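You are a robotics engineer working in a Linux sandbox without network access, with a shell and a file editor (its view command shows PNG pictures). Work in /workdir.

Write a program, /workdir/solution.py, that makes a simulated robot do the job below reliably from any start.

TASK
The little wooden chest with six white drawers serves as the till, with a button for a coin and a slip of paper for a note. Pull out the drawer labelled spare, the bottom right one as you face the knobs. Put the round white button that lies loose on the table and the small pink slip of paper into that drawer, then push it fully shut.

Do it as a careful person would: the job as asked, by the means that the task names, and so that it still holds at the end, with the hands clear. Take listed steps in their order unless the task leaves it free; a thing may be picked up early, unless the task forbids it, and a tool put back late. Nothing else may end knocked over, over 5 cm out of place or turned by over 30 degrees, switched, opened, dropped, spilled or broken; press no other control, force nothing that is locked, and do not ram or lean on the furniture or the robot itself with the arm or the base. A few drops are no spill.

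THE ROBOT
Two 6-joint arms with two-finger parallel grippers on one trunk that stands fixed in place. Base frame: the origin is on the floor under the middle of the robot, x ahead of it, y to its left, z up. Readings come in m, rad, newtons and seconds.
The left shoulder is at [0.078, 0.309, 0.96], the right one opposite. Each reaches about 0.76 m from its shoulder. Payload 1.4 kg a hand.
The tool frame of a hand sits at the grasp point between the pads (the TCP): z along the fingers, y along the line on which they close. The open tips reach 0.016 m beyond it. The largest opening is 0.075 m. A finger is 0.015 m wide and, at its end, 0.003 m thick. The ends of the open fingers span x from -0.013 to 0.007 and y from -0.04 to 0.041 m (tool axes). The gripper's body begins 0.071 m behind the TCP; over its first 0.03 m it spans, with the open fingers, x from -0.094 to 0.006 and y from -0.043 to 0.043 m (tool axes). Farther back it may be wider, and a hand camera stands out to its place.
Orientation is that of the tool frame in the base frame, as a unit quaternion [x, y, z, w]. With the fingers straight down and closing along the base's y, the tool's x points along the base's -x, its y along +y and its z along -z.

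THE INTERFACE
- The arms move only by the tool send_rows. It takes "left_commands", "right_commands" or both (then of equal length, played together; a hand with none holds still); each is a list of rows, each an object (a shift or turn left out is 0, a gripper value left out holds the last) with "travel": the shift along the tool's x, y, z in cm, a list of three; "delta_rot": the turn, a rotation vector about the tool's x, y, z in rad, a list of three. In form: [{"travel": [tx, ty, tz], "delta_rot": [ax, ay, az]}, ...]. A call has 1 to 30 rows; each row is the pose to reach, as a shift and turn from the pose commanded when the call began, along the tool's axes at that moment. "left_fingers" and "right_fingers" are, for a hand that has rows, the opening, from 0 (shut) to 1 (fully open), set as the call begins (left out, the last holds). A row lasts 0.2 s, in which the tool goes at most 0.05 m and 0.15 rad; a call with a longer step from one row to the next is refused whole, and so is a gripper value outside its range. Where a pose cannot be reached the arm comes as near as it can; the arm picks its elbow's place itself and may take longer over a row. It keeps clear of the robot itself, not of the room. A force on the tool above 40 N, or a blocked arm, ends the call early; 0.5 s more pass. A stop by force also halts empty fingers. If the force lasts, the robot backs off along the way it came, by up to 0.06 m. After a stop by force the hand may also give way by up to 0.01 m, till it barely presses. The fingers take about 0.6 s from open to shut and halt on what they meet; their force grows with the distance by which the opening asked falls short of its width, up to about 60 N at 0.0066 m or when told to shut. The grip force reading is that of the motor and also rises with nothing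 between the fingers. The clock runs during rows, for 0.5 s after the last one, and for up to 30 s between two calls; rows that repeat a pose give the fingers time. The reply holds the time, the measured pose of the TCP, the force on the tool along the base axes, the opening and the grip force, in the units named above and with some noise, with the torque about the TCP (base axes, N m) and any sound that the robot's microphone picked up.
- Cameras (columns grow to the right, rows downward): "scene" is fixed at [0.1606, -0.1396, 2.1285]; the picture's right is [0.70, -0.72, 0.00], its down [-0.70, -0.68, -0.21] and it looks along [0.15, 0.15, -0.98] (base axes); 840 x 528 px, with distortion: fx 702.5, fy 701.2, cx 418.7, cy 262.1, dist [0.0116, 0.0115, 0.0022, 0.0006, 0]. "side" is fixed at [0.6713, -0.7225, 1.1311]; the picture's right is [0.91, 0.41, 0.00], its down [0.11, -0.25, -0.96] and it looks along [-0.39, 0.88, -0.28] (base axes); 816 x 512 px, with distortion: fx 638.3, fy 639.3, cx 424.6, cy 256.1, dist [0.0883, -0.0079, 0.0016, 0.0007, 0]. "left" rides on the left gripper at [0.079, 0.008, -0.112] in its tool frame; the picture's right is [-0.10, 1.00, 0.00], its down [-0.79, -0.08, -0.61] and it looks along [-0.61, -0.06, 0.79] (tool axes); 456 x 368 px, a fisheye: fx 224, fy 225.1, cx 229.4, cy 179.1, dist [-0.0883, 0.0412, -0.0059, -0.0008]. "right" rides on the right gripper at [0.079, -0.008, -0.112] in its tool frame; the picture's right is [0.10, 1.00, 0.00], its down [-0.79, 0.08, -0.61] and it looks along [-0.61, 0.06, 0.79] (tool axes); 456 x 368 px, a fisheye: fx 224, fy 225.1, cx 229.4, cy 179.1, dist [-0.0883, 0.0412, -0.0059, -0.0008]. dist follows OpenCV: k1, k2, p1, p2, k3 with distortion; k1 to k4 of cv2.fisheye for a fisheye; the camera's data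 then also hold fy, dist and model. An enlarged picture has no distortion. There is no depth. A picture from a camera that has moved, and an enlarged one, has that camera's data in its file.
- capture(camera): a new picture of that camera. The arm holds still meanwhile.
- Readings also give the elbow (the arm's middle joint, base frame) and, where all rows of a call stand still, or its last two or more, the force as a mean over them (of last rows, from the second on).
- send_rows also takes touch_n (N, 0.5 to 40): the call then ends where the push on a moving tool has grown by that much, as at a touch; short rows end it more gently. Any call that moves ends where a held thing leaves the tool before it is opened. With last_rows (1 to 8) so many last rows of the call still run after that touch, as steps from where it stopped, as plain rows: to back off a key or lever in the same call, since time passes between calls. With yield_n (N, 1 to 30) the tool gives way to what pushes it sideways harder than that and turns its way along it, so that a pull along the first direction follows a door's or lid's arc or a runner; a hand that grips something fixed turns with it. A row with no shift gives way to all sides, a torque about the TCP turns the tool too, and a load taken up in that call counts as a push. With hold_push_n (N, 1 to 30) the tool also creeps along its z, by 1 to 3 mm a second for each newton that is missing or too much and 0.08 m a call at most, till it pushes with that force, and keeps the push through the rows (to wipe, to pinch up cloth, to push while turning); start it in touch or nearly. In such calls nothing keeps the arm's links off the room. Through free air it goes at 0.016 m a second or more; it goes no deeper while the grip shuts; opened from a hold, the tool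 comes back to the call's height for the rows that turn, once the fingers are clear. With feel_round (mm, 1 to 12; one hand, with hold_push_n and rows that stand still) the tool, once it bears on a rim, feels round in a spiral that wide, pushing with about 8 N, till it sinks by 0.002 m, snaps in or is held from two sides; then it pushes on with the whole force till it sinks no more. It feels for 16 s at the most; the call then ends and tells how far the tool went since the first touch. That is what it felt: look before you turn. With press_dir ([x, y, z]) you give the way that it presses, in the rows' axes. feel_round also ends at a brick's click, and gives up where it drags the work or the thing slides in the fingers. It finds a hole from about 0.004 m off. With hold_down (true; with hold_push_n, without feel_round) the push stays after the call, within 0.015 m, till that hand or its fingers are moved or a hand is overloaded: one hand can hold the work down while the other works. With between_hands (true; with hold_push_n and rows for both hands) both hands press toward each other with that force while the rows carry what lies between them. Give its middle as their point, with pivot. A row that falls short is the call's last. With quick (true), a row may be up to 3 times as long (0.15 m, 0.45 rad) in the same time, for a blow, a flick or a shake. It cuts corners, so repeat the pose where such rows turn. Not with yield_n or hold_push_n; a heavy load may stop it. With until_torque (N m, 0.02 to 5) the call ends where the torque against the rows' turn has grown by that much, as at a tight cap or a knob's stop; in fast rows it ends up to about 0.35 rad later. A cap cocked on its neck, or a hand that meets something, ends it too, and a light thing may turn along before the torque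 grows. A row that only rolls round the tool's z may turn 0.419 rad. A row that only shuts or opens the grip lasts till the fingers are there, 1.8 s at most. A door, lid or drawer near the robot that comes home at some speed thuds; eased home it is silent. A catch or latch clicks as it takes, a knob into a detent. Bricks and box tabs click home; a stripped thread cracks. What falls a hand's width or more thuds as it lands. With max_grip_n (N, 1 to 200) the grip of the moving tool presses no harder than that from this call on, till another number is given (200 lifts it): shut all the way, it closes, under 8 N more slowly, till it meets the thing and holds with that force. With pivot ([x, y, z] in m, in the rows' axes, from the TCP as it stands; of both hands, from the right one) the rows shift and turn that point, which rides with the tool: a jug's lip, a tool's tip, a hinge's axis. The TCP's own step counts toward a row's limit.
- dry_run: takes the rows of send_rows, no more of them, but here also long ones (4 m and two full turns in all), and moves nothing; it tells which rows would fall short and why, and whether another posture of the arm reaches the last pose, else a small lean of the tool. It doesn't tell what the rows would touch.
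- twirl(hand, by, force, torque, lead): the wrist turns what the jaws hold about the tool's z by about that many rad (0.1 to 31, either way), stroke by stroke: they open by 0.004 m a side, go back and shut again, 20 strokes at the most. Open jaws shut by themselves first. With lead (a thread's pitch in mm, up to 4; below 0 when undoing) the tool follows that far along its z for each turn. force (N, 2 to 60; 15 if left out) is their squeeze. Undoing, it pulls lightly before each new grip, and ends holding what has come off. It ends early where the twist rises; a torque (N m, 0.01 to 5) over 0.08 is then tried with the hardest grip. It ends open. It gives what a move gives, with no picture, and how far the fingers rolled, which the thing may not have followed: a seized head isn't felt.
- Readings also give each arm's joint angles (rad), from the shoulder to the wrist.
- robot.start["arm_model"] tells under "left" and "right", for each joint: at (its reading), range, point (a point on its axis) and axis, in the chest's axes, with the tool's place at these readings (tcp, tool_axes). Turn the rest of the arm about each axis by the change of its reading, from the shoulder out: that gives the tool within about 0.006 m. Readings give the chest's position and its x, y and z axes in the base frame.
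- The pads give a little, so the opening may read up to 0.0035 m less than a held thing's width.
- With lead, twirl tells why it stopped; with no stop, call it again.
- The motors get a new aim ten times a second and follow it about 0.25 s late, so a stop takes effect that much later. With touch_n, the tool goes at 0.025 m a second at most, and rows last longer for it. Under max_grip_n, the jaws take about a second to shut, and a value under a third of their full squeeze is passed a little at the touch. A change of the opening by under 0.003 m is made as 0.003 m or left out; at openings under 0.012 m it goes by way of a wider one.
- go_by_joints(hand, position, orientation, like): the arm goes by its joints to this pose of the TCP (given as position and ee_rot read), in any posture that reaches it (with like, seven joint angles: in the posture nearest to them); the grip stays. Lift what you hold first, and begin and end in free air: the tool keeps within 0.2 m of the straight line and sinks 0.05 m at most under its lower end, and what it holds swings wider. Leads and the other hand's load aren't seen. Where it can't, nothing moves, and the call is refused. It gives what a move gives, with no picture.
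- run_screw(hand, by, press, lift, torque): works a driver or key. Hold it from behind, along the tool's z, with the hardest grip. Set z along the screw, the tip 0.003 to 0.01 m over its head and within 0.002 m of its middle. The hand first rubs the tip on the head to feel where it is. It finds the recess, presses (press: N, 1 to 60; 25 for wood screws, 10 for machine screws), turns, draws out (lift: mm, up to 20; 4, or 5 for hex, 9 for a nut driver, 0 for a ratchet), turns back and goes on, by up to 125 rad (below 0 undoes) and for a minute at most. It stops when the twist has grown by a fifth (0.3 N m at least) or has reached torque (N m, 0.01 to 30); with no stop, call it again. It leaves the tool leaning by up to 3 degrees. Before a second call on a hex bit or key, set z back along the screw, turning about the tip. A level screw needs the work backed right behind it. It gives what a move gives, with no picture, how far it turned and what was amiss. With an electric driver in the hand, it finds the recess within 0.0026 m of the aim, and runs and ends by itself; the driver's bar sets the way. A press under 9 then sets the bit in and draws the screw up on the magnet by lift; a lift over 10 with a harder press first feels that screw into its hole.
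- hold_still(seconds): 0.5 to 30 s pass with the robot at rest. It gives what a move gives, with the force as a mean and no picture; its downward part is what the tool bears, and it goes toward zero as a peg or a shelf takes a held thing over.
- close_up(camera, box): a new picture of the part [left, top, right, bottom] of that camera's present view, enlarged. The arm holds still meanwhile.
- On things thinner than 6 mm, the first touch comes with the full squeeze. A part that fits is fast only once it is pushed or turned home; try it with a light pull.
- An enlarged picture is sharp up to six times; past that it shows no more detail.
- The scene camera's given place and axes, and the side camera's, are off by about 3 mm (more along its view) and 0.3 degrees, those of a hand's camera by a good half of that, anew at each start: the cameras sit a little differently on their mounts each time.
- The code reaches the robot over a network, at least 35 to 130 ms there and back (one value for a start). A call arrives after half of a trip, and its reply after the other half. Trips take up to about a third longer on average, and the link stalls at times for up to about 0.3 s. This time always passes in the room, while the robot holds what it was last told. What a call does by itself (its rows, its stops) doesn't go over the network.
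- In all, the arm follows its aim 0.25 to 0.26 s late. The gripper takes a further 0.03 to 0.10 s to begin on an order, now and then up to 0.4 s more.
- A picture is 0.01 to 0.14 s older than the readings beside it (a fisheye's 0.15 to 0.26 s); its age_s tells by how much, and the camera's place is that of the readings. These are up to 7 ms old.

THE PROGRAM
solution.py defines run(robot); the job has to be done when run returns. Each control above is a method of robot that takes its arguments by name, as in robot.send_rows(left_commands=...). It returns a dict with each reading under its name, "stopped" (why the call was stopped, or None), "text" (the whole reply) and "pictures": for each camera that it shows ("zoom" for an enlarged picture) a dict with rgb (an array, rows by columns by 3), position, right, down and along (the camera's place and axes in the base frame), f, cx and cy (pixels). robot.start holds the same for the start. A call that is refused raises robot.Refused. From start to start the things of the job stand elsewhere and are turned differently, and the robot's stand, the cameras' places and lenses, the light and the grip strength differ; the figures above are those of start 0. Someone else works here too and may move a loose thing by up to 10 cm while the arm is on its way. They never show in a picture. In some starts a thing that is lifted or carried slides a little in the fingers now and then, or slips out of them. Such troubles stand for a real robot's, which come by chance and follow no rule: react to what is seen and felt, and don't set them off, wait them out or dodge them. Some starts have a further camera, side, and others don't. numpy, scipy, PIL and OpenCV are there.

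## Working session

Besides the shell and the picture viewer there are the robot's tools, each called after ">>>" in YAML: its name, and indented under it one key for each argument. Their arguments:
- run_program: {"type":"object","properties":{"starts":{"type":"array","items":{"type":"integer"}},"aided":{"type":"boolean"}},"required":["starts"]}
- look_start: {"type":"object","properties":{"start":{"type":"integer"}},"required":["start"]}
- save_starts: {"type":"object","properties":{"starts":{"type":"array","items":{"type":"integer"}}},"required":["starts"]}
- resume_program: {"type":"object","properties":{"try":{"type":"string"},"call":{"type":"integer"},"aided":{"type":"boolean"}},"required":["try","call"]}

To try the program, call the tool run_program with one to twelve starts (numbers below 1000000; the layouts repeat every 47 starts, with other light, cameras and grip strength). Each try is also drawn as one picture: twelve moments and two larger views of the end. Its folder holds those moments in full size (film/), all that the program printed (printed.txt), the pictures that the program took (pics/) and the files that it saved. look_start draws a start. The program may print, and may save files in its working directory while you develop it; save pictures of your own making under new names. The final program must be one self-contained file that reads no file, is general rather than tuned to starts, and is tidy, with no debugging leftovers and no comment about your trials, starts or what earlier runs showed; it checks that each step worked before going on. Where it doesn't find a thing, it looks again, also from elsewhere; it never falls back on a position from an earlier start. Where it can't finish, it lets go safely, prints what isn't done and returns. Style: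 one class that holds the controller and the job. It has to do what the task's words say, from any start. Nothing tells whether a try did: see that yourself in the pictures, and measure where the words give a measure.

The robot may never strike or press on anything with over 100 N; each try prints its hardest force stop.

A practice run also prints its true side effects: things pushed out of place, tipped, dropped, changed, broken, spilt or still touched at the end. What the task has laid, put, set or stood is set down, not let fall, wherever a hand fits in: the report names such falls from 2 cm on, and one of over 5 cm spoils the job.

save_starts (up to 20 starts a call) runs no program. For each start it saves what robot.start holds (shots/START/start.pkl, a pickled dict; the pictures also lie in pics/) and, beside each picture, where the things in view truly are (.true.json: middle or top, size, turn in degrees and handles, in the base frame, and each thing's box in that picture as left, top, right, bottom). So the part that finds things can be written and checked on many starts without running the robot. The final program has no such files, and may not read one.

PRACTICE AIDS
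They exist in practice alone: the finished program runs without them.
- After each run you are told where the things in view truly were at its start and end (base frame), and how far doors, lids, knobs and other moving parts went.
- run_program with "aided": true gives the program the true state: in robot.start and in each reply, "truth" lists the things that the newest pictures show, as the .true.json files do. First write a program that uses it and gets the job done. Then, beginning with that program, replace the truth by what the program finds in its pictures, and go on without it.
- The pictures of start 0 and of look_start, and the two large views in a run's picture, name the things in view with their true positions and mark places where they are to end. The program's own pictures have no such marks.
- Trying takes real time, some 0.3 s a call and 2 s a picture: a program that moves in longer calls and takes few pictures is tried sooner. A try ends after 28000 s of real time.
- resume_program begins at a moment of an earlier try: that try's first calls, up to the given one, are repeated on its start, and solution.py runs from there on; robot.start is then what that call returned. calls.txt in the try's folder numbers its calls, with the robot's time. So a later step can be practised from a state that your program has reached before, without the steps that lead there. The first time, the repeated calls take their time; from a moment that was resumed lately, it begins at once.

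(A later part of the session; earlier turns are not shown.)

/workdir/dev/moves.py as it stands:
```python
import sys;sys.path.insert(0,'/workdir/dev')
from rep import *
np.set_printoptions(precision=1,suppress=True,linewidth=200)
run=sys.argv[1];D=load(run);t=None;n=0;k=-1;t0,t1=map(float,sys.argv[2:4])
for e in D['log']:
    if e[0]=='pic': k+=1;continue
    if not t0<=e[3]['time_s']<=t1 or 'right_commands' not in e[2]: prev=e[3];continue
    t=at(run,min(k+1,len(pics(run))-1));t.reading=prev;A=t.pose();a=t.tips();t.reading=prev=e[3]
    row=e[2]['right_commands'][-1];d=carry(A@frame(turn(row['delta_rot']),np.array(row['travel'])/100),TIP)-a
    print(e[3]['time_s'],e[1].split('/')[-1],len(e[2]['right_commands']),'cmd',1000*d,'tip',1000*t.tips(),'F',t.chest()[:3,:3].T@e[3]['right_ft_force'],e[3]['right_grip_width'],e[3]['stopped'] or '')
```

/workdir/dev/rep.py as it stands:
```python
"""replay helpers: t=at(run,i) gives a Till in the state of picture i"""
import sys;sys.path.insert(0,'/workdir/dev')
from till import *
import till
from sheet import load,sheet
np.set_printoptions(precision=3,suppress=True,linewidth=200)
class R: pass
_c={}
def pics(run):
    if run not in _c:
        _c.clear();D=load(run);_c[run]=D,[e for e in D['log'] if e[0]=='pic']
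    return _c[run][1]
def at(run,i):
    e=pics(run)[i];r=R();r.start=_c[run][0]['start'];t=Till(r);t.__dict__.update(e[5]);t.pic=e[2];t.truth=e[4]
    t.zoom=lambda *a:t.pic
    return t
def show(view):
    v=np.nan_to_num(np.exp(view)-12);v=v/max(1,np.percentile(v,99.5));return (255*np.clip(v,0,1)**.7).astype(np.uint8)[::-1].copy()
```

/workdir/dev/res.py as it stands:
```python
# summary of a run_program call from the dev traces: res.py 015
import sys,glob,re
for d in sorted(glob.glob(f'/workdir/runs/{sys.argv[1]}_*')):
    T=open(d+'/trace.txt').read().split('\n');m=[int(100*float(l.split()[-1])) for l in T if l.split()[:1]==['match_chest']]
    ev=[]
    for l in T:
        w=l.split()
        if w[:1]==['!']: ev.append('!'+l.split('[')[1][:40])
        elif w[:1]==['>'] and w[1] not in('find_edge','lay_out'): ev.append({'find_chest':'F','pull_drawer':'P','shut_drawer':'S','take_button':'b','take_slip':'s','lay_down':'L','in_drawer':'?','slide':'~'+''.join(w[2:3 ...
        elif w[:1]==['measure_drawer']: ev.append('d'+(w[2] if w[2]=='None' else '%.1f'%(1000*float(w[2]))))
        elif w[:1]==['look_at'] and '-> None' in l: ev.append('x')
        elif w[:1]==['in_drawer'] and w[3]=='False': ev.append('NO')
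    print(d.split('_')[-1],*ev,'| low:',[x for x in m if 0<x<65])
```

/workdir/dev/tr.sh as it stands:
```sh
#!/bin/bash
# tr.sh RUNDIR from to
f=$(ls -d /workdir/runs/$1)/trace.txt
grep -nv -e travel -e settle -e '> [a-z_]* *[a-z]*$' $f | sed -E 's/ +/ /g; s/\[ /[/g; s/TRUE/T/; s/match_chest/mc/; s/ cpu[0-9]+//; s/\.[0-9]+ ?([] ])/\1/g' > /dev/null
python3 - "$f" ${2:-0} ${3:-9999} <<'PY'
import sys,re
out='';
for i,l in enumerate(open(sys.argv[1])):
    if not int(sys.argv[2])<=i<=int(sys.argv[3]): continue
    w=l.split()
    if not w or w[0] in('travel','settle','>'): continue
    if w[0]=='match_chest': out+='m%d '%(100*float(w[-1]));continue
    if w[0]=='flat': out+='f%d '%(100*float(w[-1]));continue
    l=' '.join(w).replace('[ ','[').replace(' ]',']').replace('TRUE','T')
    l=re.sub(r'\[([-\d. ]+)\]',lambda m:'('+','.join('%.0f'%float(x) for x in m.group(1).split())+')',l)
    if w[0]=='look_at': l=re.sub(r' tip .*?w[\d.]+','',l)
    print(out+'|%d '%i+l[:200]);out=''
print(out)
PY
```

>>> run_program:
  starts: [68,73,61,72,83,79]
  aided: true

```text
start 68: the program ran to its end; ended at 300 s after 250 calls; force stops 1, the hardest at 40 N; side effects: none; picture: runs/019_start68/film.png
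truly, at the start (base frame, m): spare drawer middle [0.495, 0.065, 0.782], slid to 0.0 (shut 0.0, open 0.095); button middle [0.583, 0.019, 0.762], turned -64.0 degrees; pink offcut of collage paper middle [0.311, 0.071, 0.761], its own corners [[0.312, 0.042, 0.76], [0.337, 0.085, 0.76], [0.311, 0.1, 0.76], [0.286, 0.057, 0.76]], 100% lying open; buds drawer middle [0.348, 0.212, 0.838], slid to 0.0 (shut 0.0, open 0.095); blossoms drawer middle [0.421, 0.139, 0.838], slid to 0.0 (shut 0.0, open 0.095); glue sticks drawer middle [0.348, 0.212, 0.782], slid to 0.0 (shut 0.0, open 0.095); trim chest middle [0.435, 0.152, 0.819], turned -45.0 degrees; cameos drawer middle [0.421, 0.139, 0.782], slid to 0.0 (shut 0.0, open 0.095); buttons drawer middle [0.495, 0.065, 0.838], slid to 0.0 (shut 0.0, open 0.095); pearl-trimmed dress form middle [0.616, 0.35, 0.872], turned -57.0 degrees; peach-rose dress form middle [0.539, 0.396, 0.779], turned -38.0 degrees; kraft paper sheet middle [0.569, 0.415, 0.761], its own corners [[0.253, 0.433, 0.76], [0.599, 0.088, 0.76], [0.896, 0.386, 0.76], [0.551, 0.73, 0.76]], 100% lying open
truly, at the end (base frame, m): spare drawer middle [0.495, 0.065, 0.782], slid to -0.0 (shut 0.0, open 0.095); button middle [0.492, 0.063, 0.773], turned -83.0 degrees; pink offcut of collage paper middle [0.512, 0.067, 0.774], its own corners [[0.505, 0.039, 0.774], [0.541, 0.074, 0.771], [0.519, 0.095, 0.772], [0.484, 0.06, 0.775]], 100% lying open; buttons drawer middle [0.495, 0.065, 0.838], slid to 0.0 (shut 0.0, open 0.095); blossoms drawer middle [0.421, 0.139, 0.838], slid to 0.0 (shut 0.0, open 0.095); cameos drawer middle [0.421, 0.139, 0.782], slid to 0.0 (shut 0.0, open 0.095); trim chest middle [0.435, 0.152, 0.819], turned -45.0 degrees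; papered torso middle [0.206, 0.553, 0.766], turned -45.0 degrees; white paper rose middle [0.662, 0.054, 0.772], turned -180.0 degrees; brown offcut of collage paper middle [0.318, 0.58, 0.761], its own corners [[0.298, 0.558, 0.76], [0.346, 0.573, 0.76], [0.337, 0.602, 0.76], [0.29, 0.587, 0.76]], 100% lying open; white paper rose middle [0.696, 0.019, 0.772], turned -82.0 degrees; green rose tray middle [0.696, 0.053, 0.767], turned -45.0 degrees; buds drawer middle [0.348, 0.212, 0.838], slid to 0.0 (shut 0.0, open 0.095); white torso middle [0.153, 0.606, 0.766], turned -45.0 degrees; pearl flourish middle [0.265, 0.647, 0.762], turned -45.0 degrees; white paper rose middle [0.697, 0.088, 0.772], turned -126.0 degrees
truly, parts that move: spare drawer slides from 0 (shut) to 95 (open) mm: 0 at the start, 0 to 93.8 on the way, -0 at the end; buds drawer slides from 0 (shut) to 95 (open) mm: 0 at the start, 0 to 0 on the way, 0 at the end; blossoms drawer slides from 0 (shut) to 95 (open) mm: 0 at the start, 0 to 0 on the way, 0 at the end; glue sticks drawer slides from 0 (shut) to 95 (open) mm: 0 at the start, 0 to 0 on the way, 0 at the end; cameos drawer slides from 0 (shut) to 95 (open) mm: 0 at the start, 0 to 0 on the way, 0 at the end; buttons drawer slides from 0 (shut) to 95 (open) mm: 0 at the start, 0 to 0 on the way, 0 at the end
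Done: the button and the slip are in the drawer, and it is shut.

start 73: the program ran to its end; ended at 512 s after 454 calls; force stops 0; side effects: none; picture: runs/019_start73/film.png
truly, at the start (base frame, m): spare drawer middle [0.459, 0.03, 0.782], slid to 0.0 (shut 0.0, open 0.095); button middle [0.539, -0.028, 0.762], turned -75.0 degrees; pink offcut of collage paper middle [0.276, 0.035, 0.761], its own corners [[0.276, 0.006, 0.76], [0.301, 0.05, 0.76], [0.275, 0.065, 0.76], [0.25, 0.021, 0.76]], 100% lying open; brown offcut of collage paper middle [0.283, 0.545, 0.761], its own corners [[0.263, 0.523, 0.76], [0.311, 0.538, 0.76], [0.302, 0.566, 0.76], [0.254, 0.552, 0.76]], 100% lying open; papered torso middle [0.171, 0.517, 0.766], turned -45.0 degrees; buttons drawer middle [0.459, 0.03, 0.838], slid to 0.0 (shut 0.0, open 0.095); pearl flourish middle [0.23, 0.611, 0.762], turned -45.0 degrees; blossoms drawer middle [0.386, 0.103, 0.838], slid to 0.0 (shut 0.0, open 0.095); white torso middle [0.118, 0.57, 0.766], turned -45.0 degrees; pearl flourish middle [0.201, 0.64, 0.762], turned -45.0 degrees; flourish card middle [0.187, 0.654, 0.76], turned -45.0 degrees; buds drawer middle [0.312, 0.177, 0.838], slid to 0.0 (shut 0.0, open 0.095); trim chest middle [0.399, 0.117, 0.819], turned -45.0 degrees; cameos drawer middle [0.386, 0.103, 0.782], slid to 0.0 (shut 0.0, open 0.095); rhinestone flourish middle [0.172, 0.669, 0.762], turned -45.0 degrees; peach-rose dress form middle [0.503, 0.361, 0.779], turned -38.0 degrees
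truly, at the end (base frame, m): spare drawer middle [0.459, 0.03, 0.782], slid to 0.0 (shut 0.0, open 0.095); button middle [0.446, 0.016, 0.773], turned -161.0 degrees; pink offcut of collage paper middle [0.47, 0.025, 0.773], its own corners [[0.464, -0.003, 0.774], [0.498, 0.033, 0.771], [0.477, 0.054, 0.771], [0.443, 0.018, 0.776]], 100% lying open; buttons drawer middle [0.459, 0.03, 0.838], slid to 0.0 (shut 0.0, open 0.095); blossoms drawer middle [0.386, 0.103, 0.838], slid to 0.0 (shut 0.0, open 0.095); cameos drawer middle [0.386, 0.103, 0.782], slid to 0.0 (shut 0.0, open 0.095); brown offcut of collage paper middle [0.283, 0.545, 0.761], its own corners [[0.263, 0.523, 0.76], [0.311, 0.538, 0.76], [0.302, 0.566, 0.76], [0.254, 0.552, 0.76]], 100% lying open; trim chest middle [0.399, 0.117, 0.819], turned -45.0 degrees; papered torso middle [0.171, 0.517, 0.766], turned -45.0 degrees; white paper rose middle [0.627, 0.018, 0.772], turned -180.0 degrees; white paper rose middle [0.66, -0.016, 0.772], turned -82.0 degrees; pearl flourish middle [0.23, 0.611, 0.762], turned -45.0 degrees; green rose tray middle [0.661, 0.018, 0.767], turned -45.0 degrees; white torso middle [0.118, 0.57, 0.766], turned -45.0 degrees; pearl flourish middle [0.201, 0.64, 0.762], turned -45.0 degrees; white paper rose middle [0.661, 0.053, 0.772], turned -126.0 degrees
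truly, parts that move: spare drawer slides from 0 (shut) to 95 (open) mm: 0 at the start, 0 to 93.5 on the way, 0 at the end; buttons drawer slides from 0 (shut) to 95 (open) mm: 0 at the start, 0 to 0 on the way, 0 at the end; blossoms drawer slides from 0 (shut) to 95 (open) mm: 0 at the start, 0 to 0 on the way, 0 at the end; buds drawer slides from 0 (shut) to 95 (open) mm: 0 at the start, 0 to 0 on the way, 0 at the end; cameos drawer slides from 0 (shut) to 95 (open) mm: 0 at the start, 0 to 0 on the way, 0 at the end; glue sticks drawer slides from 0 (shut) to 95 (open) mm: 0 at the start, 0 to 0 on the way, 0 at the end
Stopped: the hand has no free way
Done: the button and the slip are in the drawer, and it is shut.

start 61: the program ran to its end; ended at 818 s after 612 calls; force stops 0; side effects: none; picture: runs/019_start61/film.png
truly, at the start (base frame, m): spare drawer middle [0.495, 0.065, 0.782], slid to 0.0 (shut 0.0, open 0.095); button middle [0.487, -0.044, 0.762], turned -171.0 degrees; pink offcut of collage paper middle [0.311, 0.071, 0.761], its own corners [[0.312, 0.042, 0.76], [0.337, 0.085, 0.76], [0.311, 0.1, 0.76], [0.286, 0.057, 0.76]], 100% lying open; papered torso middle [0.206, 0.553, 0.766], turned -45.0 degrees; brown offcut of collage paper middle [0.318, 0.58, 0.761], its own corners [[0.298, 0.558, 0.76], [0.346, 0.573, 0.76], [0.337, 0.602, 0.76], [0.29, 0.587, 0.76]], 100% lying open; white torso middle [0.153, 0.606, 0.766], turned -45.0 degrees; pearl flourish middle [0.265, 0.647, 0.762], turned -45.0 degrees; buds drawer middle [0.348, 0.212, 0.838], slid to 0.0 (shut 0.0, open 0.095); pearl flourish middle [0.236, 0.676, 0.762], turned -45.0 degrees; flourish card middle [0.222, 0.69, 0.76], turned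 -45.0 degrees; glue sticks drawer middle [0.348, 0.212, 0.782], slid to 0.0 (shut 0.0, open 0.095); buttons drawer middle [0.495, 0.065, 0.838], slid to 0.0 (shut 0.0, open 0.095); rhinestone flourish middle [0.207, 0.704, 0.762], turned -45.0 degrees; bare torso middle [0.1, 0.659, 0.766], turned -45.0 degrees; blossoms drawer middle [0.421, 0.139, 0.838], slid to 0.0 (shut 0.0, open 0.095); peach-rose dress form middle [0.539, 0.396, 0.779], turned -38.0 degrees
truly, at the end (base frame, m): spare drawer middle [0.495, 0.065, 0.782], slid to 0.0 (shut 0.0, open 0.095); button middle [0.487, -0.044, 0.762], turned -171.0 degrees; pink offcut of collage paper middle [0.505, 0.062, 0.775], its own corners [[0.499, 0.034, 0.771], [0.53, 0.065, 0.771], [0.51, 0.088, 0.771], [0.477, 0.056, 0.771]], 100% lying open; buttons drawer middle [0.495, 0.065, 0.838], slid to 0.0 (shut 0.0, open 0.095); blossoms drawer middle [0.421, 0.138, 0.838], slid to 0.0 (shut 0.0, open 0.095); cameos drawer middle [0.421, 0.138, 0.782], slid to 0.0 (shut 0.0, open 0.095); trim chest middle [0.435, 0.152, 0.819], turned -45.0 degrees; papered torso middle [0.206, 0.553, 0.766], turned -45.0 degrees; white paper rose middle [0.662, 0.054, 0.772], turned -180.0 degrees; brown offcut of collage paper middle [0.318, 0.58, 0.761], its own corners [[0.298, 0.558, 0.76], [0.346, 0.573, 0.76], [0.337, 0.602, 0.76], [0.29, 0.587, 0.76]], 100% lying open; white paper rose middle [0.696, 0.019, 0.772], turned -82.0 degrees; white torso middle [0.153, 0.606, 0.766], turned -45.0 degrees; green rose tray middle [0.696, 0.053, 0.767], turned -45.0 degrees; pearl flourish middle [0.265, 0.647, 0.762], turned -45.0 degrees; buds drawer middle [0.348, 0.212, 0.838], slid to 0.0 (shut 0.0, open 0.095); white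 paper rose middle [0.697, 0.088, 0.772], turned -126.0 degrees
truly, parts that move: spare drawer slides from 0 (shut) to 95 (open) mm: 0 at the start, 0 to 95 on the way, 0 at the end; buds drawer slides from 0 (shut) to 95 (open) mm: 0 at the start, 0 to 0 on the way, 0 at the end; glue sticks drawer slides from 0 (shut) to 95 (open) mm: 0 at the start, 0 to 0 on the way, 0 at the end; buttons drawer slides from 0 (shut) to 95 (open) mm: 0 at the start, 0 to 0 on the way, 0 at the end; blossoms drawer slides from 0 (shut) to 95 (open) mm: 0 at the start, 0 to 0 on the way, 0 at the end; cameos drawer slides from 0 (shut) to 95 (open) mm: 0 at the start, 0 to 0 on the way, 0 at the end
Not done: the button is not in the drawer.

start 72: the program ran to its end; ended at 249 s after 204 calls; force stops 0; side effects: none; picture: runs/019_start72/film.png
truly, at the start (base frame, m): spare drawer middle [0.424, 0.065, 0.782], slid to 0.0 (shut 0.0, open 0.095); button middle [0.296, -0.045, 0.762], turned 151.0 degrees; pink offcut of collage paper middle [0.24, 0.071, 0.761], its own corners [[0.241, 0.042, 0.76], [0.266, 0.085, 0.76], [0.24, 0.1, 0.76], [0.215, 0.057, 0.76]], 100% lying open; buds drawer middle [0.277, 0.212, 0.838], slid to 0.0 (shut 0.0, open 0.095); blossoms drawer middle [0.351, 0.138, 0.838], slid to 0.0 (shut 0.0, open 0.095); trim chest middle [0.364, 0.152, 0.819], turned -45.0 degrees; glue sticks drawer middle [0.277, 0.212, 0.782], slid to 0.0 (shut 0.0, open 0.095); cameos drawer middle [0.351, 0.138, 0.782], slid to 0.0 (shut 0.0, open 0.095); buttons drawer middle [0.424, 0.065, 0.838], slid to 0.0 (shut 0.0, open 0.095); pearl-trimmed dress form middle [0.546, 0.35, 0.872], turned -57.0 degrees; peach-rose dress form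 middle [0.468, 0.396, 0.779], turned -38.0 degrees; white paper rose middle [0.592, 0.053, 0.772], turned -180.0 degrees; kraft paper sheet middle [0.499, 0.414, 0.761], its own corners [[0.183, 0.433, 0.76], [0.528, 0.087, 0.76], [0.826, 0.385, 0.76], [0.481, 0.73, 0.76]], 100% lying open; white paper rose middle [0.626, 0.088, 0.772], turned -126.0 degrees; green rose tray middle [0.626, 0.053, 0.767], turned -45.0 degrees; white paper rose middle [0.625, 0.019, 0.772], turned -82.0 degrees
truly, at the end (base frame, m): spare drawer middle [0.424, 0.065, 0.782], slid to -0.0 (shut 0.0, open 0.095); button middle [0.423, 0.066, 0.773], turned 112.0 degrees; pink offcut of collage paper middle [0.439, 0.068, 0.774], its own corners [[0.433, 0.039, 0.773], [0.467, 0.075, 0.771], [0.446, 0.096, 0.773], [0.411, 0.06, 0.775]], 100% lying open; buttons drawer middle [0.424, 0.065, 0.838], slid to 0.0 (shut 0.0, open 0.095); blossoms drawer middle [0.351, 0.138, 0.838], slid to 0.0 (shut 0.0, open 0.095); cameos drawer middle [0.351, 0.138, 0.782], slid to 0.0 (shut 0.0, open 0.095); trim chest middle [0.364, 0.152, 0.819], turned -45.0 degrees; brown offcut of collage paper middle [0.247, 0.58, 0.761], its own corners [[0.228, 0.558, 0.76], [0.276, 0.573, 0.76], [0.267, 0.601, 0.76], [0.219, 0.587, 0.76]], 100% lying open; white paper rose middle [0.592, 0.053, 0.772], turned -180.0 degrees; white paper rose middle [0.625, 0.019, 0.772], turned -82.0 degrees; papered torso middle [0.136, 0.553, 0.766], turned -45.0 degrees; buds drawer middle [0.277, 0.212, 0.838], slid to 0.0 (shut 0.0, open 0.095); green rose tray middle [0.626, 0.053, 0.767], turned -45.0 degrees; peach-rose dress form middle [0.468, 0.396, 0.779], turned -38.0 degrees; pearl flourish middle [0.195,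 0.646, 0.762], turned -45.0 degrees; white paper rose middle [0.626, 0.088, 0.772], turned -126.0 degrees
truly, parts that move: spare drawer slides from 0 (shut) to 95 (open) mm: 0 at the start, 0 to 91.7 on the way, -0 at the end; buds drawer slides from 0 (shut) to 95 (open) mm: 0 at the start, 0 to 0 on the way, 0 at the end; blossoms drawer slides from 0 (shut) to 95 (open) mm: 0 at the start, 0 to 0 on the way, 0 at the end; glue sticks drawer slides from 0 (shut) to 95 (open) mm: 0 at the start, 0 to 0 on the way, 0 at the end; cameos drawer slides from 0 (shut) to 95 (open) mm: 0 at the start, 0 to 0 on the way, 0 at the end; buttons drawer slides from 0 (shut) to 95 (open) mm: 0 at the start, 0 to 0 on the way, 0 at the end
Done: the button and the slip are in the drawer, and it is shut.

start 83: the program ran to its end; ended at 262 s after 200 calls; force stops 0; side effects: none; picture: runs/019_start83/film.png
truly, at the start (base frame, m): spare drawer middle [0.426, 0.063, 0.782], slid to 0.0 (shut 0.0, open 0.095); button middle [0.305, -0.069, 0.762], turned -152.0 degrees; pink offcut of collage paper middle [0.24, 0.071, 0.761], its own corners [[0.241, 0.042, 0.76], [0.266, 0.085, 0.76], [0.24, 0.1, 0.76], [0.215, 0.057, 0.76]], 100% lying open; blossoms drawer middle [0.353, 0.136, 0.838], slid to 0.0 (shut 0.0, open 0.095); buds drawer middle [0.279, 0.21, 0.838], slid to 0.0003 (shut 0.0, open 0.095); trim chest middle [0.366, 0.15, 0.819], turned -45.0 degrees; buttons drawer middle [0.426, 0.063, 0.838], slid to 0.0 (shut 0.0, open 0.095); cameos drawer middle [0.353, 0.136, 0.782], slid to 0.0001 (shut 0.0, open 0.095); glue sticks drawer middle [0.279, 0.21, 0.782], slid to 0.0002 (shut 0.0, open 0.095); pearl-trimmed dress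 form middle [0.546, 0.35, 0.872], turned -57.0 degrees; white paper rose middle [0.592, 0.053, 0.772], turned -180.0 degrees; peach-rose dress form middle [0.468, 0.396, 0.779], turned -38.0 degrees; white paper rose middle [0.626, 0.088, 0.772], turned -126.0 degrees; green rose tray middle [0.626, 0.053, 0.767], turned -45.0 degrees; kraft paper sheet middle [0.499, 0.414, 0.761], its own corners [[0.183, 0.433, 0.76], [0.528, 0.087, 0.76], [0.826, 0.385, 0.76], [0.481, 0.73, 0.76]], 100% lying open; white paper rose middle [0.625, 0.019, 0.772], turned -82.0 degrees
truly, at the end (base frame, m): spare drawer middle [0.426, 0.063, 0.782], slid to 0.0 (shut 0.0, open 0.095); button middle [0.426, 0.065, 0.773], turned -160.0 degrees; pink offcut of collage paper middle [0.442, 0.065, 0.774], its own corners [[0.435, 0.037, 0.772], [0.47, 0.072, 0.771], [0.448, 0.093, 0.773], [0.414, 0.057, 0.776]], 100% lying open; buttons drawer middle [0.426, 0.063, 0.838], slid to 0.0 (shut 0.0, open 0.095); blossoms drawer middle [0.353, 0.136, 0.838], slid to 0.0 (shut 0.0, open 0.095); cameos drawer middle [0.353, 0.136, 0.782], slid to 0.0001 (shut 0.0, open 0.095); trim chest middle [0.366, 0.15, 0.819], turned -45.0 degrees; white paper rose middle [0.592, 0.053, 0.772], turned -180.0 degrees; brown offcut of collage paper middle [0.247, 0.58, 0.761], its own corners [[0.228, 0.558, 0.76], [0.276, 0.573, 0.76], [0.267, 0.601, 0.76], [0.219, 0.587, 0.76]], 100% lying open; white paper rose middle [0.625, 0.019, 0.772], turned -82.0 degrees; buds drawer middle [0.279, 0.21, 0.838], slid to 0.0003 (shut 0.0, open 0.095); papered torso middle [0.136, 0.553, 0.766], turned -45.0 degrees; green rose tray middle [0.626, 0.053, 0.767], turned -45.0 degrees; peach-rose dress form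 middle [0.468, 0.396, 0.779], turned -38.0 degrees; pearl-trimmed dress form middle [0.546, 0.35, 0.872], turned -57.0 degrees; white paper rose middle [0.626, 0.088, 0.772], turned -126.0 degrees
truly, parts that move: spare drawer slides from 0 (shut) to 95 (open) mm: 0 at the start, 0 to 93.9 on the way, 0 at the end; blossoms drawer slides from 0 (shut) to 95 (open) mm: 0 at the start, 0 to 0 on the way, 0 at the end; buds drawer slides from 0 (shut) to 95 (open) mm: 0.3 at the start, 0.3 to 0.3 on the way, 0.3 at the end; buttons drawer slides from 0 (shut) to 95 (open) mm: 0 at the start, 0 to 0 on the way, 0 at the end; cameos drawer slides from 0 (shut) to 95 (open) mm: 0.1 at the start, 0.1 to 0.1 on the way, 0.1 at the end; glue sticks drawer slides from 0 (shut) to 95 (open) mm: 0.2 at the start, 0.2 to 0.2 on the way, 0.2 at the end
Done: the button and the slip are in the drawer, and it is shut.

start 79: the program ran to its end; ended at 234 s after 186 calls; force stops 0; side effects: none; picture: runs/019_start79/film.png
truly, at the start (base frame, m): spare drawer middle [0.495, 0.065, 0.782], slid to 0.0 (shut 0.0, open 0.095); button middle [0.408, -0.119, 0.762], turned -105.0 degrees; pink offcut of collage paper middle [0.311, 0.071, 0.761], its own corners [[0.312, 0.042, 0.76], [0.337, 0.085, 0.76], [0.311, 0.1, 0.76], [0.286, 0.057, 0.76]], 100% lying open; buds drawer middle [0.348, 0.212, 0.838], slid to 0.0 (shut 0.0, open 0.095); blossoms drawer middle [0.421, 0.139, 0.838], slid to 0.0 (shut 0.0, open 0.095); trim chest middle [0.435, 0.152, 0.819], turned -45.0 degrees; glue sticks drawer middle [0.348, 0.212, 0.782], slid to 0.0 (shut 0.0, open 0.095); cameos drawer middle [0.421, 0.139, 0.782], slid to 0.0 (shut 0.0, open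 0.095); buttons drawer middle [0.495, 0.065, 0.838], slid to 0.0 (shut 0.0, open 0.095); pearl-trimmed dress form middle [0.616, 0.35, 0.872], turned -57.0 degrees; peach-rose dress form middle [0.539, 0.396, 0.779], turned -38.0 degrees; white paper rose middle [0.662, 0.054, 0.772], turned -180.0 degrees
truly, at the end (base frame, m): spare drawer middle [0.495, 0.065, 0.782], slid to 0.0 (shut 0.0, open 0.095); button middle [0.496, 0.067, 0.773], turned -124.0 degrees; pink offcut of collage paper middle [0.511, 0.068, 0.774], its own corners [[0.506, 0.04, 0.773], [0.539, 0.077, 0.771], [0.516, 0.097, 0.774], [0.484, 0.059, 0.778]], 100% lying open; buttons drawer middle [0.495, 0.065, 0.838], slid to 0.0 (shut 0.0, open 0.095); blossoms drawer middle [0.421, 0.139, 0.838], slid to 0.0 (shut 0.0, open 0.095); cameos drawer middle [0.421, 0.139, 0.782], slid to 0.0 (shut 0.0, open 0.095); trim chest middle [0.435, 0.152, 0.819], turned -45.0 degrees; papered torso middle [0.206, 0.553, 0.766], turned -45.0 degrees; white paper rose middle [0.662, 0.054, 0.772], turned -180.0 degrees; brown offcut of collage paper middle [0.318, 0.58, 0.761], its own corners [[0.298, 0.558, 0.76], [0.346, 0.573, 0.76], [0.337, 0.602, 0.76], [0.29, 0.587, 0.76]], 100% lying open; white paper rose middle [0.696, 0.019, 0.772], turned -82.0 degrees; green rose tray middle [0.696, 0.053, 0.767], turned -45.0 degrees; buds drawer middle [0.348, 0.212, 0.838], slid to 0.0 (shut 0.0, open 0.095); white torso middle [0.153, 0.606, 0.766], turned -45.0 degrees; pearl flourish middle [0.265, 0.647, 0.762], turned -45.0 degrees; white paper rose middle [0.697, 0.088, 0.772], turned -126.0 degrees
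truly, parts that move: spare drawer slides from 0 (shut) to 95 (open) mm: 0 at the start, 0 to 95 on the way, 0 at the end; buds drawer slides from 0 (shut) to 95 (open) mm: 0 at the start, 0 to 0 on the way, 0 at the end; blossoms drawer slides from 0 (shut) to 95 (open) mm: 0 at the start, 0 to 0 on the way, 0 at the end; glue sticks drawer slides from 0 (shut) to 95 (open) mm: 0 at the start, 0 to 0 on the way, 0 at the end; cameos drawer slides from 0 (shut) to 95 (open) mm: 0 at the start, 0 to 0 on the way, 0 at the end; buttons drawer slides from 0 (shut) to 95 (open) mm: 0 at the start, 0 to 0 on the way, 0 at the end
Done: the button and the slip are in the drawer, and it is shut.
```

```bash
cd /workdir/dev; python3 res.py 019; ./tr.sh 019_start61 14 60 | cut -c1-220 | head -24
```

```text
start61 F d0.0 ~s P d95.5 b x b x b x b x b x b x b x b x b x b x ? NO s ~s s L ? S d0.0 P d95.5 b x b x b x b x b x b x b x b x b x b x ? NO S !'heard: thud'] d0.0 P d95.5 b x b x b x b x b x b x b x b x b x b x ? NO S !'heard: thud'] d0.0 | low: [56]
start68 F d0.0 b ~b x b ~b b ~b !'stopped in row 4 (right hand): the forc ~s P d94.0 b b L ? s ~s s L ? S !'heard: thud'] d0.0 | low: [32, 61]
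start72 F d0.0 b L ~s P d92.0 b L ? s ~s s L ? S d0.0 | low: [62, 64]
start73 F d-0.5 b ~b x b ~b x !'stopped in row 9 (right hand): the arm  x b ~b !"right hand out of reach, approached as  !'stopped in row 2 (right hand): the arm  x b ~b !'stopped in row 3 (right hand): the arm  x !'stopped in row 9 (right hand): the arm  b ~b !'stopped in row 13 (right hand): the arm F d-0.5 x ~s P d93.5 b b b b b L !'stopped in row 4 (right hand): the held ? NO b L !'stopped in row 6 (right hand): the arm  ? s ~s s L ? S d-0.5 | low: [47, 31, 48, 48, 33, 62]
start79 F d0.0 ~s P d95.5 b L ? s ~s s L ? S d0.0 | low: [42]
start83 F d0.0 ~s P d94.0 b b L ? s ~s s L ? S d0.0 | low: []
m90 |15 find_edge -> None [19/9 t22 tip (59,-85,131) h133 p14 w74.9] cpu1
m77 f100 f100 f100 |22 look_at button (72,-38,0) -> (72,-38,0) [24/12 t26] T b(71,-37,2) s(-134,-80,1) d0
m77 f99 f97 f100 |27 look_at slip (-132,-80,1833) -> (-134,-80,1833) [28/15 t29] T b(71,-37,2) s(-134,-80,1) d0
m96 f97 f100 |33 look_at slip (-134,-80,1833) -> (-135,-79,1833) [32/17 t35] T b(71,-37,2) s(-134,-80,1) d0
|35 relax (0,0,12) -> None [58/17 t68 tip (184,-104,6) h102 p31 w13.9]
m84 f99 f100 |40 look_at slip (190,-115,-0) -> (187,-108,1833) [62/19 t70] T b(71,-37,2) s(187,-107,1) d0
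|41 slide slip L2 -> True [62/19 t70 tip (191,-119,62) h100 p33 w13.9] cpu3
|42 lay_out -> None [62/19 t70 tip (191,-119,62) h100 p33 w13.9] cpu6
|44 grip 0.026 -> None [64/19 t76 tip (16,-43,46) h120 p71 w25.7]
m94 |49 grip 0 -> None [74/20 t87 tip (-1,-14,24) h120 p70 w14.5]
|50 grip 0.026 -> None [77/20 t93 tip (-2,-110,22) h120 p70 w26.4]
|51 relax (14,-24,10) -> None [78/20 t95 tip (11,-132,26) h120 p69 w26.4]
|52 grip 0.075 -> None [81/20 t102 tip (82,-87,99) h122 p30 w74.9]
m97 |55 measure_drawer -> 0.0955 [84/22 t103 tip (82,-87,100) h122 p31 w74.9] T b(71,-37,2) s(187,-107,1) d95
|56 pull_drawer -> None [84/22 t103 tip (82,-87,100) h122 p31 w74.9] cpu2
m0 f50 
```

```bash
cd /workdir/dev; sed -n 57,75p ../runs/019_start61/trace.txt | cut -c1-170; cat sheet.py; python3 sheet.py 19_61 3,420,340 22 23 24 25 26 27
```

```text
 pull_drawer -> None [84/22 t103 tip [ 82.1 -87.2 100.3] h122 p31 w74.9]  cpu2
 > take_button
  travel A 0.036 -> None [86/22 t110 tip [ 74.  -38.8  41.2] h-15 p5 w36.0]  
  match_chest 0
      flat button 0.001 0.50
  look_at button [ 72.4 -37.5   0. ] -> None [89/24 t111 tip [ 74.1 -38.2  41.4] h-14 p5 w36.0]  TRUE b[ 71.4 -37.2   2. ] s[ 186.7 -107.2    1. ] d95 
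 take_button -> True [89/24 t111 tip [ 74.1 -38.2  41.4] h-14 p5 w36.0]  cpu0
  grip 0.075 -> None [92/24 t118 tip [ 81.6 -86.8 151.4] h99 p15 w74.9]  
 travel A 0.075 -> None [92/24 t118 tip [ 81.6 -86.8 151.4] h99 p15 w74.9]  
 match_chest 0.7443
    flat button 0.002 1.00
     flat button 0.001 1.00
     flat button 0.0004 1.00
 look_at button [ 74.  -38.5   0. ] -> [ 72.6 -36.9   0. ] [96/27 t119 tip [ 81.9 -85.2 150.6] h99 p15 w74.9]  TRUE b[ 71.4 -37.2   2. ] s[ 186.7 -107.2    1. ] d95 
 > take_button
  travel A 0.036 -> None [98/27 t126 tip [ 75.3 -37.6  41.7] h-13 p5 w36.0]  
  match_chest 0
      flat button 0.001 0.55
  look_at button [ 72.6 -36.9   0. ] -> None [101/29 t127 tip [ 75.2 -37.6  41.9] h-11 p5 w36.0]  TRUE b[ 71.4 -37.2   2. ] s[ 186.7 -107.2    1. ] d95 
import pickle,sys,cv2,numpy as np,glob
def run(d):
    d=str(d).split('_');return glob.glob(f'/workdir/runs/{int(d[0]):03d}_'+(f'start{d[1]}' if d[1:] else '*'))[0]
def load(d): return pickle.load(open(run(d)+'/log.pkl','rb'))
def sheet(ims,n=4,w=456,h=456,out='/tmp/a.png',labels=None):
    L=[]
    for i,a in enumerate(ims):
        k=min(w/a.shape[1],h/a.shape[0]);a=cv2.resize(a,None,fx=k,fy=k,interpolation=cv2.INTER_AREA if k<1 else cv2.INTER_CUBIC)
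        o=np.zeros((h,w,3),np.uint8);o[:a.shape[0],:a.shape[1]]=a[:h,:w,::-1]
        cv2.putText(o,str(labels[i] if labels else i),(3,16),0,0.55,(0,255,255),1);L.append(o)
    while len(L)%n:L.append(L[0]*0)
    cv2.imwrite(out,np.vstack([np.hstack(L[k:k+n]) for k in range(0,len(L),n)]))
if __name__=='__main__':
    P=[e for e in load(sys.argv[1])['log'] if e[0]=='pic']
    n,w,h=map(int,sys.argv[2].split(','));ids=[int(x) for x in sys.argv[3:]] or range(len(P))
    sheet([P[i][2]['rgb'] for i in ids],n,w,h,labels=[f'{i} {P[i][1]}' for i in ids])
```

View /tmp/a.png

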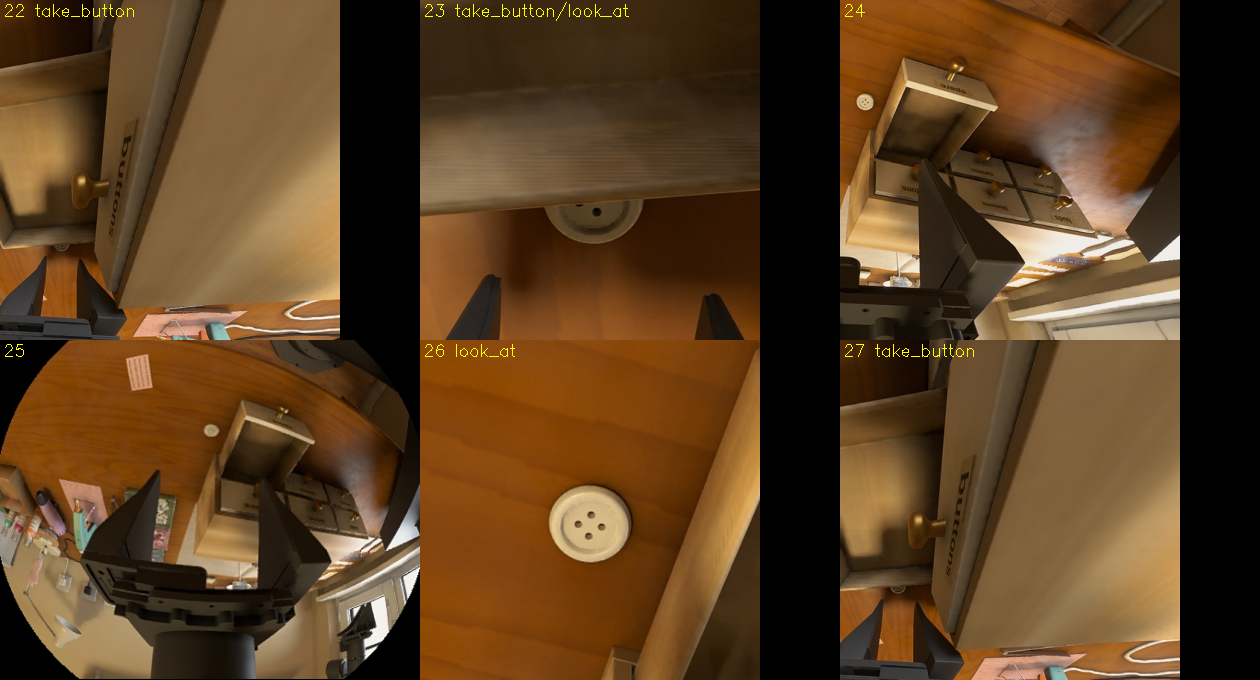

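```bash
cd /workdir/dev; ./tr.sh 019_start73 14 215 | cut -c1-260 | grep -v -e 'take_button ->' -e 'slide button' -e 'look_at slip' | head -64
```

```text
m83 |15 find_edge -> None [19/9 t20 tip (59,-85,133) h131 p14 w75.2] cpu1
m70 f100 f100 f100 |22 look_at button (98,60,0) -> (97,61,0) [24/12 t24] T b(98,61,2) s(-133,-80,1) d0
m84 f100 f100 |35 look_at button (97,61,0) -> (96,60,0) [33/17 t32] T b(98,61,2) s(-133,-80,1) d0
|37 relax (0,0,12) -> None [43/17 t43 tip (141,66,8) h91 p26 w0.0]
m85 f35 |41 look_at button (137,62,-2) -> None [47/19 t46] T b(98,61,2) s(-133,-80,1) d0
|44 grip 0.075 -> None [49/19 t50 tip (84,-89,152) h100 p15 w75.2]
m71 f99 f100 f100 |50 look_at button (98,60,0) -> (97,61,0) [53/22 t51] T b(98,61,2) s(-133,-80,1) d0
m78 f100 f100 |57 look_at button (97,61,0) -> (96,60,0) [57/24 t57] T b(98,61,2) s(-133,-80,1) d0
|59 relax (0,0,12) -> None [70/24 t71 tip (138,60,14) h92 p25 w0.0]
m47 f34 |63 look_at button (133,50,-4) -> None [74/26 t73] T b(98,61,2) s(-133,-80,1) d0
|66 ! 75 ['stopped in row 9 (right hand): the arm was blocked; the commanded pose is now the measured one']
m31 f76 f64 |71 look_at button (106,84,0) -> None [79/29 t78] T b(98,61,2) s(-133,-80,1) d0
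|72 grip 0.075 -> None [81/29 t82 tip (182,37,151) h99 p41 w75.2]
m71 f100 f99 f100 |78 look_at button (98,62,0) -> (98,61,0) [85/32 t84] T b(98,61,2) s(-133,-80,1) d0
m82 f99 f100 |85 look_at button (98,61,0) -> (96,61,0) [89/34 t89] T b(98,61,2) s(-133,-80,1) d0
|87 ! 102 ["right hand out of reach, approached as far as the arm can: row 1 (row 1: the arm can't take that pose from this posture; short by 0.009 m and 0.0 rad)"]
|88 relax (0,0,12) -> None [102/34 t104 tip (138,58,16) h94 p24 w0.0]
|89 ! 103 ['stopped in row 2 (right hand): the arm was blocked; the commanded pose is now the measured one']
m48 f35 |93 look_at button (136,54,20) -> None [106/36 t106] T b(98,61,2) s(-133,-80,1) d0
|96 grip 0.075 -> None [108/36 t111 tip (78,-93,135) h108 p12 w75.2]
m69 f100 f100 f100 |102 look_at button (98,60,0) -> (97,61,0) [112/39 t112] T b(98,61,2) s(-133,-80,1) d0
m82 f100 f100 |109 look_at button (97,61,0) -> (96,61,0) [116/41 t117] T b(98,61,2) s(-133,-80,1) d0
|111 relax (0,0,12) -> None [129/41 t131 tip (136,56,0) h94 p23 w0.0]
|112 ! 130 ['stopped in row 3 (right hand): the arm was blocked; the commanded pose is now the measured one']
m48 f31 |116 look_at button (131,48,-16) -> None [133/43 t134] T b(98,61,2) s(-133,-80,1) d0
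|119 ! 134 ['stopped in row 9 (right hand): the arm was blocked; the commanded pose is now the measured one']
m33 f99 f100 f100 |125 look_at button (98,62,0) -> (95,59,0) [138/46 t138] T b(98,61,2) s(-133,-80,1) d0
m80 f100 f100 |132 look_at button (95,59,0) -> (96,61,0) [142/48 t144] T b(98,61,2) s(-133,-80,1) d0
|134 relax (0,0,12) -> None [155/48 t158 tip (126,34,-28) h102 p18 w0.0]
|135 grip 0.012 -> None [156/48 t160 tip (139,65,7) h92 p25 w12.0]
|136 ! 158 ['stopped in row 13 (right hand): the arm was blocked; the commanded pose is now the measured one']
|139 grip 0.075 -> None [161/49 t172 tip (-0,-99,188) h89 p21 w75.2]
m82 m80 |144 find_chest -> None [166/51 t177 tip (123,-92,176) h122 p25 w75.2] cpu5
m91 |147 measure_drawer -> -0.0005 [170/53 t180 tip (82,-93,90) h125 p30 w75.2] T b(119,61,2) s(-133,-80,1) d0
m85 m82 |153 find_edge -> None [178/57 t187 tip (62,-83,132) h130 p14 w75.2] cpu1
m70 f80 f72 f71 |160 look_at button (116,56,0) -> None [183/60 t190] T b(119,61,2) s(-133,-80,1) d0
m73 f100 f99 f100 |166 look_at button (120,62,0) -> (119,61,0) [188/63 t195] T b(119,61,2) s(-133,-80,1) d0
|180 relax (0,0,12) -> None [221/68 t236 tip (183,-104,5) h101 p32 w14.0]
|186 slide slip L12 -> True [225/70 t238 tip (188,-121,59) h100 p32 w14.0] cpu4
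|187 lay_out -> None [225/70 t238 tip (188,-121,59) h100 p32 w14.0] cpu8
|189 grip 0.026 -> None [227/70 t244 tip (20,-39,50) h119 p71 w26.0]
m93 |194 grip 0 -> None [239/71 t255 tip (-2,-15,24) h120 p70 w14.4]
|195 grip 0.026 -> None [242/71 t260 tip (-3,-111,21) h121 p70 w26.4]
|196 relax (14,-24,10) -> None [243/71 t262 tip (11,-134,27) h121 p69 w26.4]
|197 grip 0.075 -> None [246/71 t268 tip (80,-89,98) h123 p30 w75.2]
m93 |200 measure_drawer -> 0.0935 [249/73 t269 tip (82,-89,98) h123 p30 w75.2] T b(119,61,2) s(185,-109,1) d94
|201 pull_drawer -> None [249/73 t269 tip (82,-89,98) h123 p30 w75.2] cpu1
m81 f98 f99 |207 look_at button (119,61,0) -> (119,60,0) [254/75 t274] T b(119,61,2) s(185,-109,1) d94
|209 grip 0 -> None [260/75 t282 tip (119,65,8) h89 p26 w0.8]
|210 grip 0.036 -> None [261/75 t283 tip (120,65,8) h89 p26 w36.0]
|211 relax (0,-17,36) -> None [262/75 t285 tip (118,52,39) h89 p26 w36.0]
|213 grip 0.075 -> None [265/75 t290 tip (79,-88,151) h102 p15 w74.8]
m68 
```

```bash
cd /workdir/dev; ./tr.sh 019_start68 14 85 | cut -c1-260 | grep -v -e 'take_button ->' -e 'slide button' -e 'look_at slip' | head -24
```

```text
m88 |15 find_edge -> None [20/9 t24 tip (59,-86,131) h135 p14 w75.0] cpu2
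m76 f100 f100 f100 |22 look_at button (96,74,0) -> (95,75,0) [25/12 t27] T b(95,75,2) s(-134,-80,1) d0
m94 f99 f99 |34 look_at button (95,75,0) -> (95,75,0) [33/17 t36] T b(95,75,2) s(-134,-80,1) d0
|36 relax (0,0,12) -> None [43/17 t47 tip (138,81,35) h92 p33 w0.0]
m98 f35 |40 look_at button (135,75,16) -> None [47/19 t49] T b(95,75,2) s(-134,-80,1) d0
|43 grip 0.075 -> None [49/19 t54 tip (81,-85,149) h100 p16 w75.0]
m75 f100 f100 f100 |49 look_at button (96,74,0) -> (95,75,0) [53/22 t55] T b(95,75,2) s(-134,-80,1) d0
m93 f98 f99 |56 look_at button (95,75,0) -> (96,75,0) [57/24 t62] T b(95,75,2) s(-134,-80,1) d0
|58 relax (0,0,12) -> None [69/24 t74 tip (138,84,19) h93 p34 w0.0]
m95 f76 f100 |63 look_at button (134,75,-4) -> (107,75,0) [73/26 t76] T b(106,75,2) s(-134,-80,1) d0
m87 f99 f100 |72 look_at button (107,75,0) -> (107,75,0) [77/28 t81] T b(106,75,2) s(-134,-80,1) d0
|74 ! 85 ['stopped in row 4 (right hand): the force on the tool passed its limit at 40 N (the readings are from after the stop); the commanded pose is now the measured one']
|75 relax (0,0,12) -> None [85/28 t91 tip (151,92,22) h89 p34 w0.0]
m32 f99 f98 |80 look_at button (147,75,1) -> (137,56,0) [89/30 t94] T b(135,70,2) s(-134,-80,1) d0
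|84 grip 0.014 -> None [92/30 t102 tip (-128,-85,44) h109 p33 w14.1]
```

```bash
cd /workdir/dev; python3 moves.py 19_73 32 47; echo; python3 moves.py 19_73 57 76; ls ../runs/019_start73/film; python3 sheet.py 19_73 3,420,340 15 17 18 24 26 28
```

```text
33.8 settle 2 cmd [  1.7  14.1 -41.2] tip [103.5  62.8  13.4] F [-0.8 -2.5  1. ] 0.0 
34.6 settle 1 cmd [-1.5  0.7  1.4] tip [103.6  66.   14.3] F [ 3.8  7.6 -0.4] 0.0 
35.4 settle 1 cmd [-1.5 -2.6  0.6] tip [102.9  63.2  12.8] F [-0.5 -2.3  0.1] 0.0 
36.1 settle 1 cmd [-0.9  0.2  2.1] tip [102.7  62.8  12.9] F [ 0.1 -0.9 -0.9] 0.0 
37.6 slide 4 cmd [-0.5  5.2 -8.9] tip [103.3  66.5  10. ] F [1.6 1.1 0.8] 0.0 
38.3 slide 1 cmd [-1.4  0.7 -1.7] tip [102.1  66.9   9.2] F [-1.6 -4.8  2. ] 0.0 
39.5 slide 3 cmd [13.3  1.6 -0.5] tip [112.6  73.3  10.4] F [1.2 2.8 1.4] 0.0 
40.7 slide 3 cmd [15.5 -5.1  1.9] tip [130.   64.3   5.8] F [ 3.6  8.9 -0.1] 0.0 
41.8 slide 3 cmd [11.5  4.3 -4. ] tip [141.9  68.9   4.9] F [3.1 7.3 1.2] 0.0 
43.0 relax 3 cmd [-0.8 -0.3 19.1] tip [140.6  65.7   8.4] F [ 1.5  5.9 -1.3] 0.0 
44.5 travel 3 cmd [  0.  -20.5  52.8] tip [138.3  49.3  63.4] F [ -5.2 -11.7  -1.8] 0.0 

58.0 settle 2 cmd [  3.   13.8 -39.2] tip [103.6  66.8  15.4] F [ 0.5 -1.   1.9] 0.0 
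58.8 settle 1 cmd [-2.  -3.2 -1.5] tip [101.7  63.9   8.8] F [ 0.3 -0.4 -0.5] 0.0 
59.5 settle 1 cmd [-0.3 -0.7  5.5] tip [100.8  61.5   8.5] F [ 0.6  0.3 -0.8] 0.0 
60.3 settle 1 cmd [0.5 1.7 5.7] tip [101.3  62.   10.4] F [-3.2 -7.  -0.8] 0.0 
61.7 slide 4 cmd [ 0.3  6.1 -7.1] tip [104.2  70.1  15.9] F [-3.5 -7.9  0.6] 0.0 
62.4 slide 1 cmd [-2.8 -3.3  4.7] tip [102.3  66.8  16.7] F [-0.  -0.7 -0.3] 0.0 
63.6 slide 3 cmd [13.2  1.8  1.3] tip [113.1  71.9  21. ] F [0.5 2.  1.4] 0.0 
64.8 slide 3 cmd [15.2 -3.6  5.1] tip [126.1  60.9  11.5] F [ 3.3  8.4 -0.4] 0.0 
66.2 slide 4 cmd [15.9  8.6 -8.5] tip [147.2  77.3  18.7] F [0.9 2.4 1.1] 0.0 
67.3 slide 3 cmd [ -5.1 -10.    7. ] tip [136.5  55.4   3.9] F [ 4.3  9.3 -2.8] 0.0 
68.7 slide 4 cmd [  6.1  14.1 -15.1] tip [147.7  80.7  14.1] F [ -6.  -12.2   0.2] 0.0 
69.9 slide 3 cmd [ -5.7 -13.8   9.7] tip [138.   56.6   1.9] F [ 2.   5.8 -4.4] 0.0 
71.0 relax 3 cmd [-2.  -4.5  7.5] tip [138.2  59.7  14.4] F [ 1.8  3.5 -2. ] 0.0 
72.0 travel 2 cmd [  2.6 -14.4  46.2] tip [141.2  53.2  68.6] F [ 0.6  1.3 -2.2] 0.0 
00_0s.png
01_16s.png
02_51s.png
03_73s.png
04_95s.png
05_123s.png
06_166s.png
07_206s.png
08_258s.png
09_320s.png
10_443s.png
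11_512s.png
```

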